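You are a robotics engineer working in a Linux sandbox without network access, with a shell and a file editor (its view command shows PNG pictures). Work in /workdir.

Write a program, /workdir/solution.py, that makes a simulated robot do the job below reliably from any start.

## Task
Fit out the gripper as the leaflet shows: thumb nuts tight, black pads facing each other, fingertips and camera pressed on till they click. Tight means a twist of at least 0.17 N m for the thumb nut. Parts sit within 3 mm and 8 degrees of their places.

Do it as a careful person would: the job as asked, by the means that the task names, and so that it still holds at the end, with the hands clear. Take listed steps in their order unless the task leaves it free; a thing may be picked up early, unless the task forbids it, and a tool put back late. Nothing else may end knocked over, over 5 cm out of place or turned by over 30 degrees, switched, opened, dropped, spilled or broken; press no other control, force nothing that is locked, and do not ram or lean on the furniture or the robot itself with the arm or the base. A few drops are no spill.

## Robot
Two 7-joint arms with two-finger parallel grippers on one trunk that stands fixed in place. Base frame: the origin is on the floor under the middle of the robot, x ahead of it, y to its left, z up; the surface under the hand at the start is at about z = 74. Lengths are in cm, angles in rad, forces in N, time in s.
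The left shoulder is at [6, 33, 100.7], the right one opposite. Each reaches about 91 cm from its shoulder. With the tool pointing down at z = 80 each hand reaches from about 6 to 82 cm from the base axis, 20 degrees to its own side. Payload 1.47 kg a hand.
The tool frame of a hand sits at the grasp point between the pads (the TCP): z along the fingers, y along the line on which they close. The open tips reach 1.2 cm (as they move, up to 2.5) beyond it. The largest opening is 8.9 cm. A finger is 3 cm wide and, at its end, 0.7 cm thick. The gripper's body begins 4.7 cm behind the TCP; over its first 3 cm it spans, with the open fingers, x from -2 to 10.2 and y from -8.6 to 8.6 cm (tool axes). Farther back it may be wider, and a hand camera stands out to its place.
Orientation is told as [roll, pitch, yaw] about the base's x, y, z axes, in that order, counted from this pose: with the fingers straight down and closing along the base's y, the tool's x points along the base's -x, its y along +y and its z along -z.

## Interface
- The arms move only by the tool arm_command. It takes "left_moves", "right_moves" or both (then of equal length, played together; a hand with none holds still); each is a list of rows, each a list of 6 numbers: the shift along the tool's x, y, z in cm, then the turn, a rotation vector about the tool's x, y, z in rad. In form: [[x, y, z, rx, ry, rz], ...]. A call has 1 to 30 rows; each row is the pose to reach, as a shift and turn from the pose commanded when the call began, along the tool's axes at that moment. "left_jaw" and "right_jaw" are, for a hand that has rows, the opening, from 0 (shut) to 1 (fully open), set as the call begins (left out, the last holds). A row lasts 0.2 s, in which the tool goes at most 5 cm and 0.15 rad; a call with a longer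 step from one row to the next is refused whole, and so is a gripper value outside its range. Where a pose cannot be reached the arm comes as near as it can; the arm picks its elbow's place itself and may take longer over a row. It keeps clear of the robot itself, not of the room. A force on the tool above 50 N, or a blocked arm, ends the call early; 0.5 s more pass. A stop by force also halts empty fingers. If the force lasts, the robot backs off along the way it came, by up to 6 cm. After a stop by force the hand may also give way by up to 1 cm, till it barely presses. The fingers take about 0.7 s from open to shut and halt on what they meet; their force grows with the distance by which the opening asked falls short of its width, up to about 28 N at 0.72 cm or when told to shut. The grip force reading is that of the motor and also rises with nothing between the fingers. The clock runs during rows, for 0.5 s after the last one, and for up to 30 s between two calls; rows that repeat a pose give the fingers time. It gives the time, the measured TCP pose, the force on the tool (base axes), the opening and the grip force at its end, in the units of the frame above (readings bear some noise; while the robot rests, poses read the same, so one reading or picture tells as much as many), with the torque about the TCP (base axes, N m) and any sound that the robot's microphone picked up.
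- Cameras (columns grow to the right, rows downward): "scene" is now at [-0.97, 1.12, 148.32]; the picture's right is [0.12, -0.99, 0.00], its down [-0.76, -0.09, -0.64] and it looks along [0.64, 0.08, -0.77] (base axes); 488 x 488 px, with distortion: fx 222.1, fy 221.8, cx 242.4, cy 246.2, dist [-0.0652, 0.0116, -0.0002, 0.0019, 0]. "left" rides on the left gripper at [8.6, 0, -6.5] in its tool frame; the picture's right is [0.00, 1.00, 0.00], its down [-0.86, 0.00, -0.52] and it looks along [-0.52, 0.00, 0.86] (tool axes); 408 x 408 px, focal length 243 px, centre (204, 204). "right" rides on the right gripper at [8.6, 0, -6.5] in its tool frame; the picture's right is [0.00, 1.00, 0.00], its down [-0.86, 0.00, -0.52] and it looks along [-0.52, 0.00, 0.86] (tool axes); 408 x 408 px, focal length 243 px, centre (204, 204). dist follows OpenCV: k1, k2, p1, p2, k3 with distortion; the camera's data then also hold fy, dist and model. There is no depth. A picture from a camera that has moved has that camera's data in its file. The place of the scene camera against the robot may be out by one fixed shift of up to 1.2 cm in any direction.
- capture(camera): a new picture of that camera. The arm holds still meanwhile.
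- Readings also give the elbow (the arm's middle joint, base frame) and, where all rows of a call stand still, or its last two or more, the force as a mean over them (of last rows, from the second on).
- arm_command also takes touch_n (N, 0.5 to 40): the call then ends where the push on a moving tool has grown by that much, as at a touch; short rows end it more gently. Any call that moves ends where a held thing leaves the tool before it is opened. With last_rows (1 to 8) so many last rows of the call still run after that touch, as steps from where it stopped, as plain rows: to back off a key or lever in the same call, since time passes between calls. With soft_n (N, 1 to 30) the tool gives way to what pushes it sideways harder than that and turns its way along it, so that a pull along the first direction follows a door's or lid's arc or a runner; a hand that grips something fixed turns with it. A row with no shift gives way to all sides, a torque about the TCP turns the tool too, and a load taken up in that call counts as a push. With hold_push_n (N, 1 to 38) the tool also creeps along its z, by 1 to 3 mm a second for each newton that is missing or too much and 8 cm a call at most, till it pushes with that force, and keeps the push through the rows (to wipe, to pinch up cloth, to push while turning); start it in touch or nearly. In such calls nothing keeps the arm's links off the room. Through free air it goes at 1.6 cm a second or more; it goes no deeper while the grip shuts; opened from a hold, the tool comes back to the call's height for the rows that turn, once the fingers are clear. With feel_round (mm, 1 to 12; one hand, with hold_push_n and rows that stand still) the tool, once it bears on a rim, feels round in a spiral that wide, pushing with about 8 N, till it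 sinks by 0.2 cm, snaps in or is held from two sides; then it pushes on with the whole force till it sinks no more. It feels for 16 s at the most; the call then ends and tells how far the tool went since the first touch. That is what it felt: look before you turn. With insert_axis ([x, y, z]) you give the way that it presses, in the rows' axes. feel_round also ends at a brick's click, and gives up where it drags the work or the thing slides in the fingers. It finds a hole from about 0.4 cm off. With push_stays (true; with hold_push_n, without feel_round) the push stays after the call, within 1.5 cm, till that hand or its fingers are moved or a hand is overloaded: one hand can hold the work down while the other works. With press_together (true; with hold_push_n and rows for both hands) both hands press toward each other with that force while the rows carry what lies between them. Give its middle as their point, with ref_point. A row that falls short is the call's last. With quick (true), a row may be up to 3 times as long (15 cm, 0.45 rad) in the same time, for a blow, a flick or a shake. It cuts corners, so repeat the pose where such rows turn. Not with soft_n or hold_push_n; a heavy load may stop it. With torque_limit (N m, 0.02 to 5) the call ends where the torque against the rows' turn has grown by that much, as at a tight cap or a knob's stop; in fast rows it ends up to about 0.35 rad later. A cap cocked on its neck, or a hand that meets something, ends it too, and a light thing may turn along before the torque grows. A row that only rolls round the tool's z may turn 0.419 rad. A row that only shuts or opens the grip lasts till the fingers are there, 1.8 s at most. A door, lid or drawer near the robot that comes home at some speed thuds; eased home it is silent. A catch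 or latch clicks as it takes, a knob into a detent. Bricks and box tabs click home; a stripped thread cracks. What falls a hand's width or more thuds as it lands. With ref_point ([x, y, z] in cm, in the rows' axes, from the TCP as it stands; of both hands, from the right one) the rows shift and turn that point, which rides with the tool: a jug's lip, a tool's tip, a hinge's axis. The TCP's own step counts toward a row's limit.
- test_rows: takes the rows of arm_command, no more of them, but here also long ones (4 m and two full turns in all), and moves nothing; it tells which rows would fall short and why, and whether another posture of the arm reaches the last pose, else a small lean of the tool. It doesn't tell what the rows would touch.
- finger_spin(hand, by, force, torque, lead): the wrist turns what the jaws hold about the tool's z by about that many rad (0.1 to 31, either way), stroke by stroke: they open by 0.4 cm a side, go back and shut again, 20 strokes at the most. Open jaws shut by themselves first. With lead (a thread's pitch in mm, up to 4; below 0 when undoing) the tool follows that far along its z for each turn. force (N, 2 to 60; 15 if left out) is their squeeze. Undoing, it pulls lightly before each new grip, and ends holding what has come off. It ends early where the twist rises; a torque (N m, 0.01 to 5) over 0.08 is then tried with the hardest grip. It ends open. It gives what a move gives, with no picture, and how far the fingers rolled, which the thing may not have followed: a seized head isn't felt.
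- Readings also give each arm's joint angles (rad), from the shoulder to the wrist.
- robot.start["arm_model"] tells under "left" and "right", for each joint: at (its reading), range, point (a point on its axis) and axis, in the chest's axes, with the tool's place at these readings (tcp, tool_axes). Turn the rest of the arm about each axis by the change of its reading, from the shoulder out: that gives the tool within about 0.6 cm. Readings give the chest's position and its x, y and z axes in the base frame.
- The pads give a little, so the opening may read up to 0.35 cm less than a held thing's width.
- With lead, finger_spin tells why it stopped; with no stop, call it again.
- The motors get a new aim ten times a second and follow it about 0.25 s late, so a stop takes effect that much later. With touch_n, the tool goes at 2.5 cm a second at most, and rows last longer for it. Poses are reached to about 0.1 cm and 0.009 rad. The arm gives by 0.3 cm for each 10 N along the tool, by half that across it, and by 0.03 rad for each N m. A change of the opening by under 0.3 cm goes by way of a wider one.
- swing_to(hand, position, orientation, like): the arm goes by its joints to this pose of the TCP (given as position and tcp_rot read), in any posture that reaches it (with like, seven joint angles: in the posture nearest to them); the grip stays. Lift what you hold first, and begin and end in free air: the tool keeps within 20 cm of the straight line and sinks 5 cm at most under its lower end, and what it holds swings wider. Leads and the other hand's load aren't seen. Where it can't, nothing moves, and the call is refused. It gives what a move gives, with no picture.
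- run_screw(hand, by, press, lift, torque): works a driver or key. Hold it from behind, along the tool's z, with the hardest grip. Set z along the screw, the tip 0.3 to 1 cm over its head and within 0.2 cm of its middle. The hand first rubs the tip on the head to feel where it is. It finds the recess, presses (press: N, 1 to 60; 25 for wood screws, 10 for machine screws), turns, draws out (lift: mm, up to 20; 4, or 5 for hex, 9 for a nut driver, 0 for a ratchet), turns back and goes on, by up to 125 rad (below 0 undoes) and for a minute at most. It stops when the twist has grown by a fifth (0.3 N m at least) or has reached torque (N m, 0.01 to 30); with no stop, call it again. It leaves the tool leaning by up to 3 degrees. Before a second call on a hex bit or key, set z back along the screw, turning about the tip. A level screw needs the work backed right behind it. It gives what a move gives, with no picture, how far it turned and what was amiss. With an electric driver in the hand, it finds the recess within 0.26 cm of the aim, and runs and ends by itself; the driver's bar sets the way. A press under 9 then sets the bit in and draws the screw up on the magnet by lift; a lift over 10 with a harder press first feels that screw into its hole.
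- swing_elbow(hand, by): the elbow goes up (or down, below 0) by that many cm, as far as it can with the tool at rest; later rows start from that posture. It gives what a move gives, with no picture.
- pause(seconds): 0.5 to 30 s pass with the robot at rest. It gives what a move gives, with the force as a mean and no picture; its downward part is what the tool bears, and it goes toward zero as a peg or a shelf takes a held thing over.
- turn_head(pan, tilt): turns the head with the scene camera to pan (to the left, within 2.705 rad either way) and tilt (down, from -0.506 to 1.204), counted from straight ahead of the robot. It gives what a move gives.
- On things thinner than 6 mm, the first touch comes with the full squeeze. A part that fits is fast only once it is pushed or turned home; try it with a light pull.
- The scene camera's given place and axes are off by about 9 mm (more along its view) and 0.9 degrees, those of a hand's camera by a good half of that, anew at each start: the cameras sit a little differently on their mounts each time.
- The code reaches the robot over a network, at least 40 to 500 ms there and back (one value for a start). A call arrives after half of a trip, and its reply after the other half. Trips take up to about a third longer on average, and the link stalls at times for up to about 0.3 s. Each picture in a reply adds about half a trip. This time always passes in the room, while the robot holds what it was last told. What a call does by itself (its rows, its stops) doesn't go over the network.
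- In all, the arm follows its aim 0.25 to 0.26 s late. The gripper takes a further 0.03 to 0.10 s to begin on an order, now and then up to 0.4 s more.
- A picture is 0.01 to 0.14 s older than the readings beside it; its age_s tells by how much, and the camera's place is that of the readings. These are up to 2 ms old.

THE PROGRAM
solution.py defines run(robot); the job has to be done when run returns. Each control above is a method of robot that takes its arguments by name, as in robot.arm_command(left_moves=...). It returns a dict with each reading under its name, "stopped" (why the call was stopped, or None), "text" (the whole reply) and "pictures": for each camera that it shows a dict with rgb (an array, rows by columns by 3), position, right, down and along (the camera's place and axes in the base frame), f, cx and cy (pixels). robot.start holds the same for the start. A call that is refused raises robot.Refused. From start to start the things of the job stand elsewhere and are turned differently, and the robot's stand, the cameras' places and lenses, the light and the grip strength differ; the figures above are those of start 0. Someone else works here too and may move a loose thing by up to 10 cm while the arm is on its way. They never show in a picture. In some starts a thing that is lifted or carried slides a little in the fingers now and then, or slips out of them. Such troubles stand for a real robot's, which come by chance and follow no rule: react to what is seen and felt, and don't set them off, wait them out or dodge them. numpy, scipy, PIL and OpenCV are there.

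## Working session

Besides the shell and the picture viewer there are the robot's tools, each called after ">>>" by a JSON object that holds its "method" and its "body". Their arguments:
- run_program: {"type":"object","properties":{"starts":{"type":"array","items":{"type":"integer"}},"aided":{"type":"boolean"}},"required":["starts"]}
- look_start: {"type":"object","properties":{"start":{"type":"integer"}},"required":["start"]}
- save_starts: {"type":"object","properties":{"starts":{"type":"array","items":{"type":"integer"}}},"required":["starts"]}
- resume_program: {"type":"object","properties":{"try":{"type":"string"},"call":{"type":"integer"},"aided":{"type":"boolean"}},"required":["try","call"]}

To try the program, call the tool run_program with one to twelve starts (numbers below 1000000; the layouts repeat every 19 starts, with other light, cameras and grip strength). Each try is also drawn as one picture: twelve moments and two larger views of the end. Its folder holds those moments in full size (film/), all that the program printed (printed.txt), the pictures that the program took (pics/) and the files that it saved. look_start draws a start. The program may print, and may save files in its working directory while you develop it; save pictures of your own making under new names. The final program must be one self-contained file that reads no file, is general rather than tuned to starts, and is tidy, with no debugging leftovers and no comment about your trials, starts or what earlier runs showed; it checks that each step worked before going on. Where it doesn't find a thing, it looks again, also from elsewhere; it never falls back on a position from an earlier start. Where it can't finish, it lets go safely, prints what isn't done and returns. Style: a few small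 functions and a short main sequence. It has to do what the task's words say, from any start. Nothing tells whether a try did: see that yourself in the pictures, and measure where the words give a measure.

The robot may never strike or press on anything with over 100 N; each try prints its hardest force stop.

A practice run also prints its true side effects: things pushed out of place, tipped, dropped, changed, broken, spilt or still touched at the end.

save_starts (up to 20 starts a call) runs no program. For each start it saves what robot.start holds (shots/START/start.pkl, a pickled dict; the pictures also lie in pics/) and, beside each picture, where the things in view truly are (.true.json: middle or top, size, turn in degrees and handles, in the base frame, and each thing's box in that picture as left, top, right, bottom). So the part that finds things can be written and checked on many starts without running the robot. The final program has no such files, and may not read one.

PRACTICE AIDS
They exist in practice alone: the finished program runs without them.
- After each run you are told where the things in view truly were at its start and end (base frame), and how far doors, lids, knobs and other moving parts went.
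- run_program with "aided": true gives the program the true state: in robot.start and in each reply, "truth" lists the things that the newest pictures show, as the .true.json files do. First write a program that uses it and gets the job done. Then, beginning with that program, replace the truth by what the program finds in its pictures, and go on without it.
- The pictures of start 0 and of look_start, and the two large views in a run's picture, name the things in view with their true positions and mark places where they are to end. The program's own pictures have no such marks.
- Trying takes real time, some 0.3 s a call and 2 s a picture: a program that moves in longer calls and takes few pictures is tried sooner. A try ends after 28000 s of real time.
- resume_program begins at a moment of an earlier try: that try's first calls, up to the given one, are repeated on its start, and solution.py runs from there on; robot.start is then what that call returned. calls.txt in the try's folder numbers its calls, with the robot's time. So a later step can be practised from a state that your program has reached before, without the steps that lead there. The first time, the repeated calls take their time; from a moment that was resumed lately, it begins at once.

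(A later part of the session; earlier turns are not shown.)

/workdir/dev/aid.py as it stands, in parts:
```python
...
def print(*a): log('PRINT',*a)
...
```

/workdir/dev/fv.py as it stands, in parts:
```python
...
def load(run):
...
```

```bash
cd /workdir && cat > dev/tips2.py <<'E'
import cv2,glob,sys,os,json,numpy as np
ims=[]
for d in sys.argv[1:]:
    s=int(d.split('start')[1])
    if s==120: continue
    fs=sorted((f for f in glob.glob(d+'/pics/*.png') if 'scene' not in f),key=lambda f:int(os.path.basename(f).split('_')[0]))
    j=json.load(open(fs[-1][:-4]+'.json'))
    c=np.array(j['position']); a=np.array(j['along'])
    hit=c+a*(79-c[2])/a[2]
    cands=[(x,y) for x in (61.8,66.8,71.8) for y in (-3.5,1.5,6.5,11.5)]
    print(s,c.round(1),a.round(2),hit.round(1))
    P=np.array([hit[0]+4,hit[1],91.5])
    for f in fs[::-1]:
        j=json.load(open(f[:-4]+'.json')); q=np.array([j[k] for k in('right','down','along')])@(P-j['position']); uv=q[:2]/q[2]*j['f']+204
        if 3<q[2]<22 and 110<uv[0]<300 and 60<uv[1]<330: break
    im=np.ascontiguousarray(cv2.imread(f)[::-1,::-1])
    cv2.putText(im,f'{s} '+os.path.basename(f)[:-4],(5,400),0,0.5,(0,255,255),1); ims.append(im)
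cv2.imwrite('/workdir/tmp/b.png',np.vstack([np.hstack(ims[i:i+3]) for i in (0,3,6)]))
E
timeout 60 python3 dev/tips2.py runs/043_* runs/044_*
```

```text
115 [49.3 11.2 93.2] [ 0.66  0.01 -0.75] [61.7 11.3 79. ]
131 [48.  11.3 93. ] [ 0.69  0.01 -0.72] [61.5 11.4 79. ]
132 [49.2  1.2 93. ] [ 0.65  0.01 -0.76] [61.2  1.4 79. ]
117 [48.4  6.3 93.1] [ 0.65  0.01 -0.76] [60.5  6.4 79. ]
118 [49.  11.4 92.9] [ 0.67  0.01 -0.74] [61.5 11.5 79. ]
119 [49.3 10.9 93.1] [ 0.65  0.01 -0.76] [61.2 11.  79. ]
121 [49.4 11.5 92.9] [ 0.66  0.   -0.75] [61.5 11.6 79. ]
122 [54.3  1.2 93.6] [ 0.65  0.01 -0.76] [67.   1.3 79. ]
123 [49.4  1.3 93.1] [ 0.65  0.01 -0.76] [61.6  1.4 79. ]
```

View /workdir/tmp/b.png

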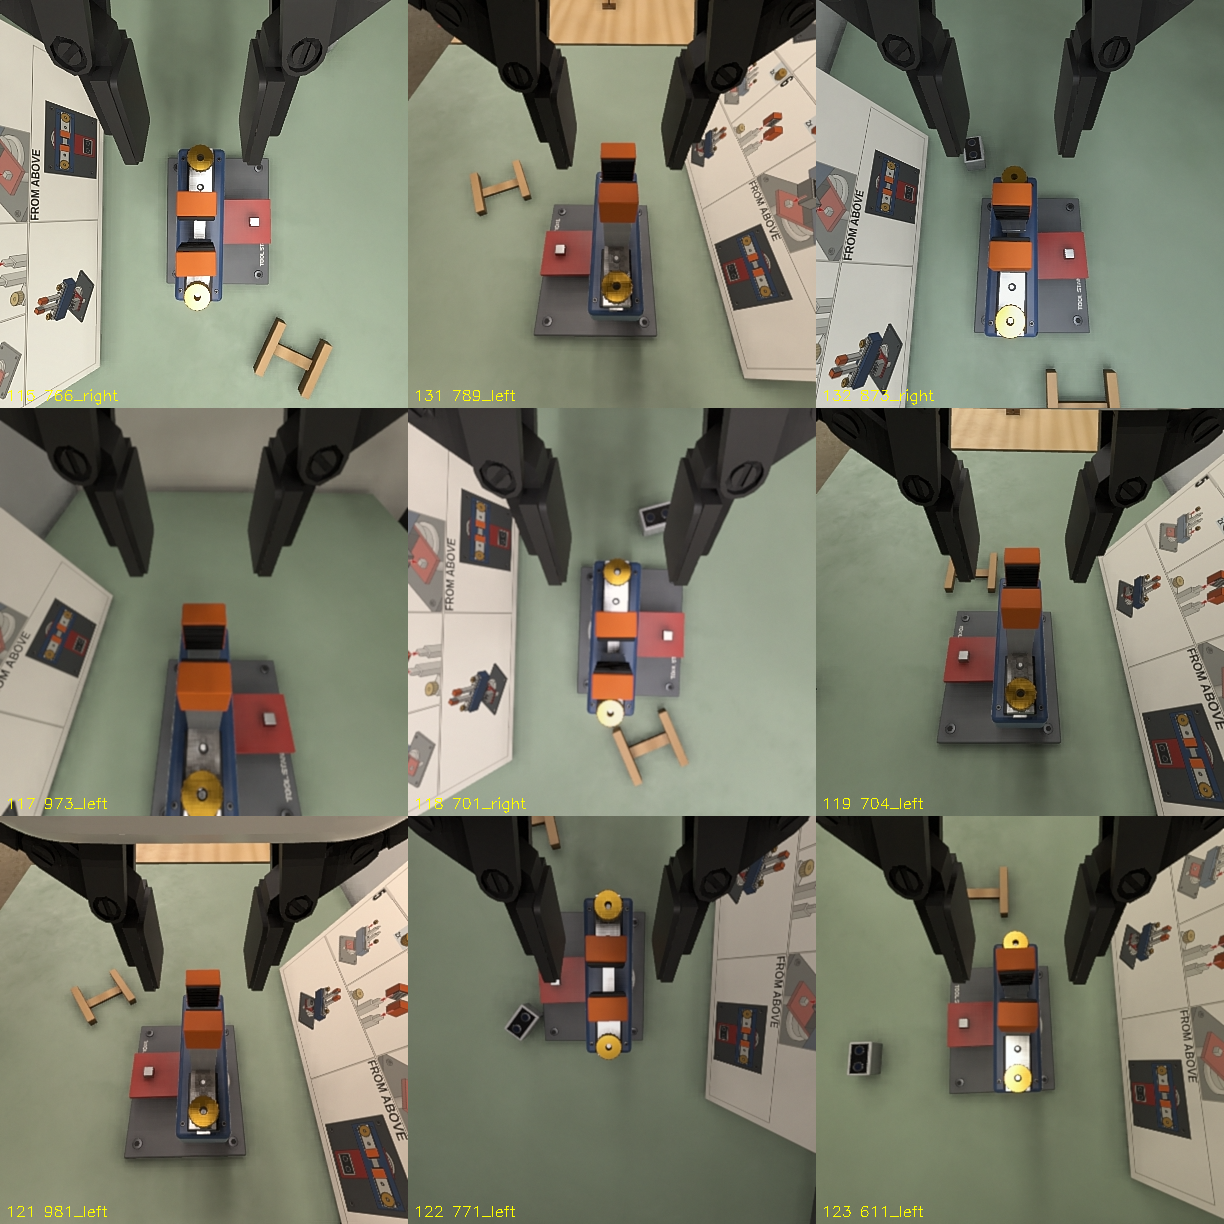

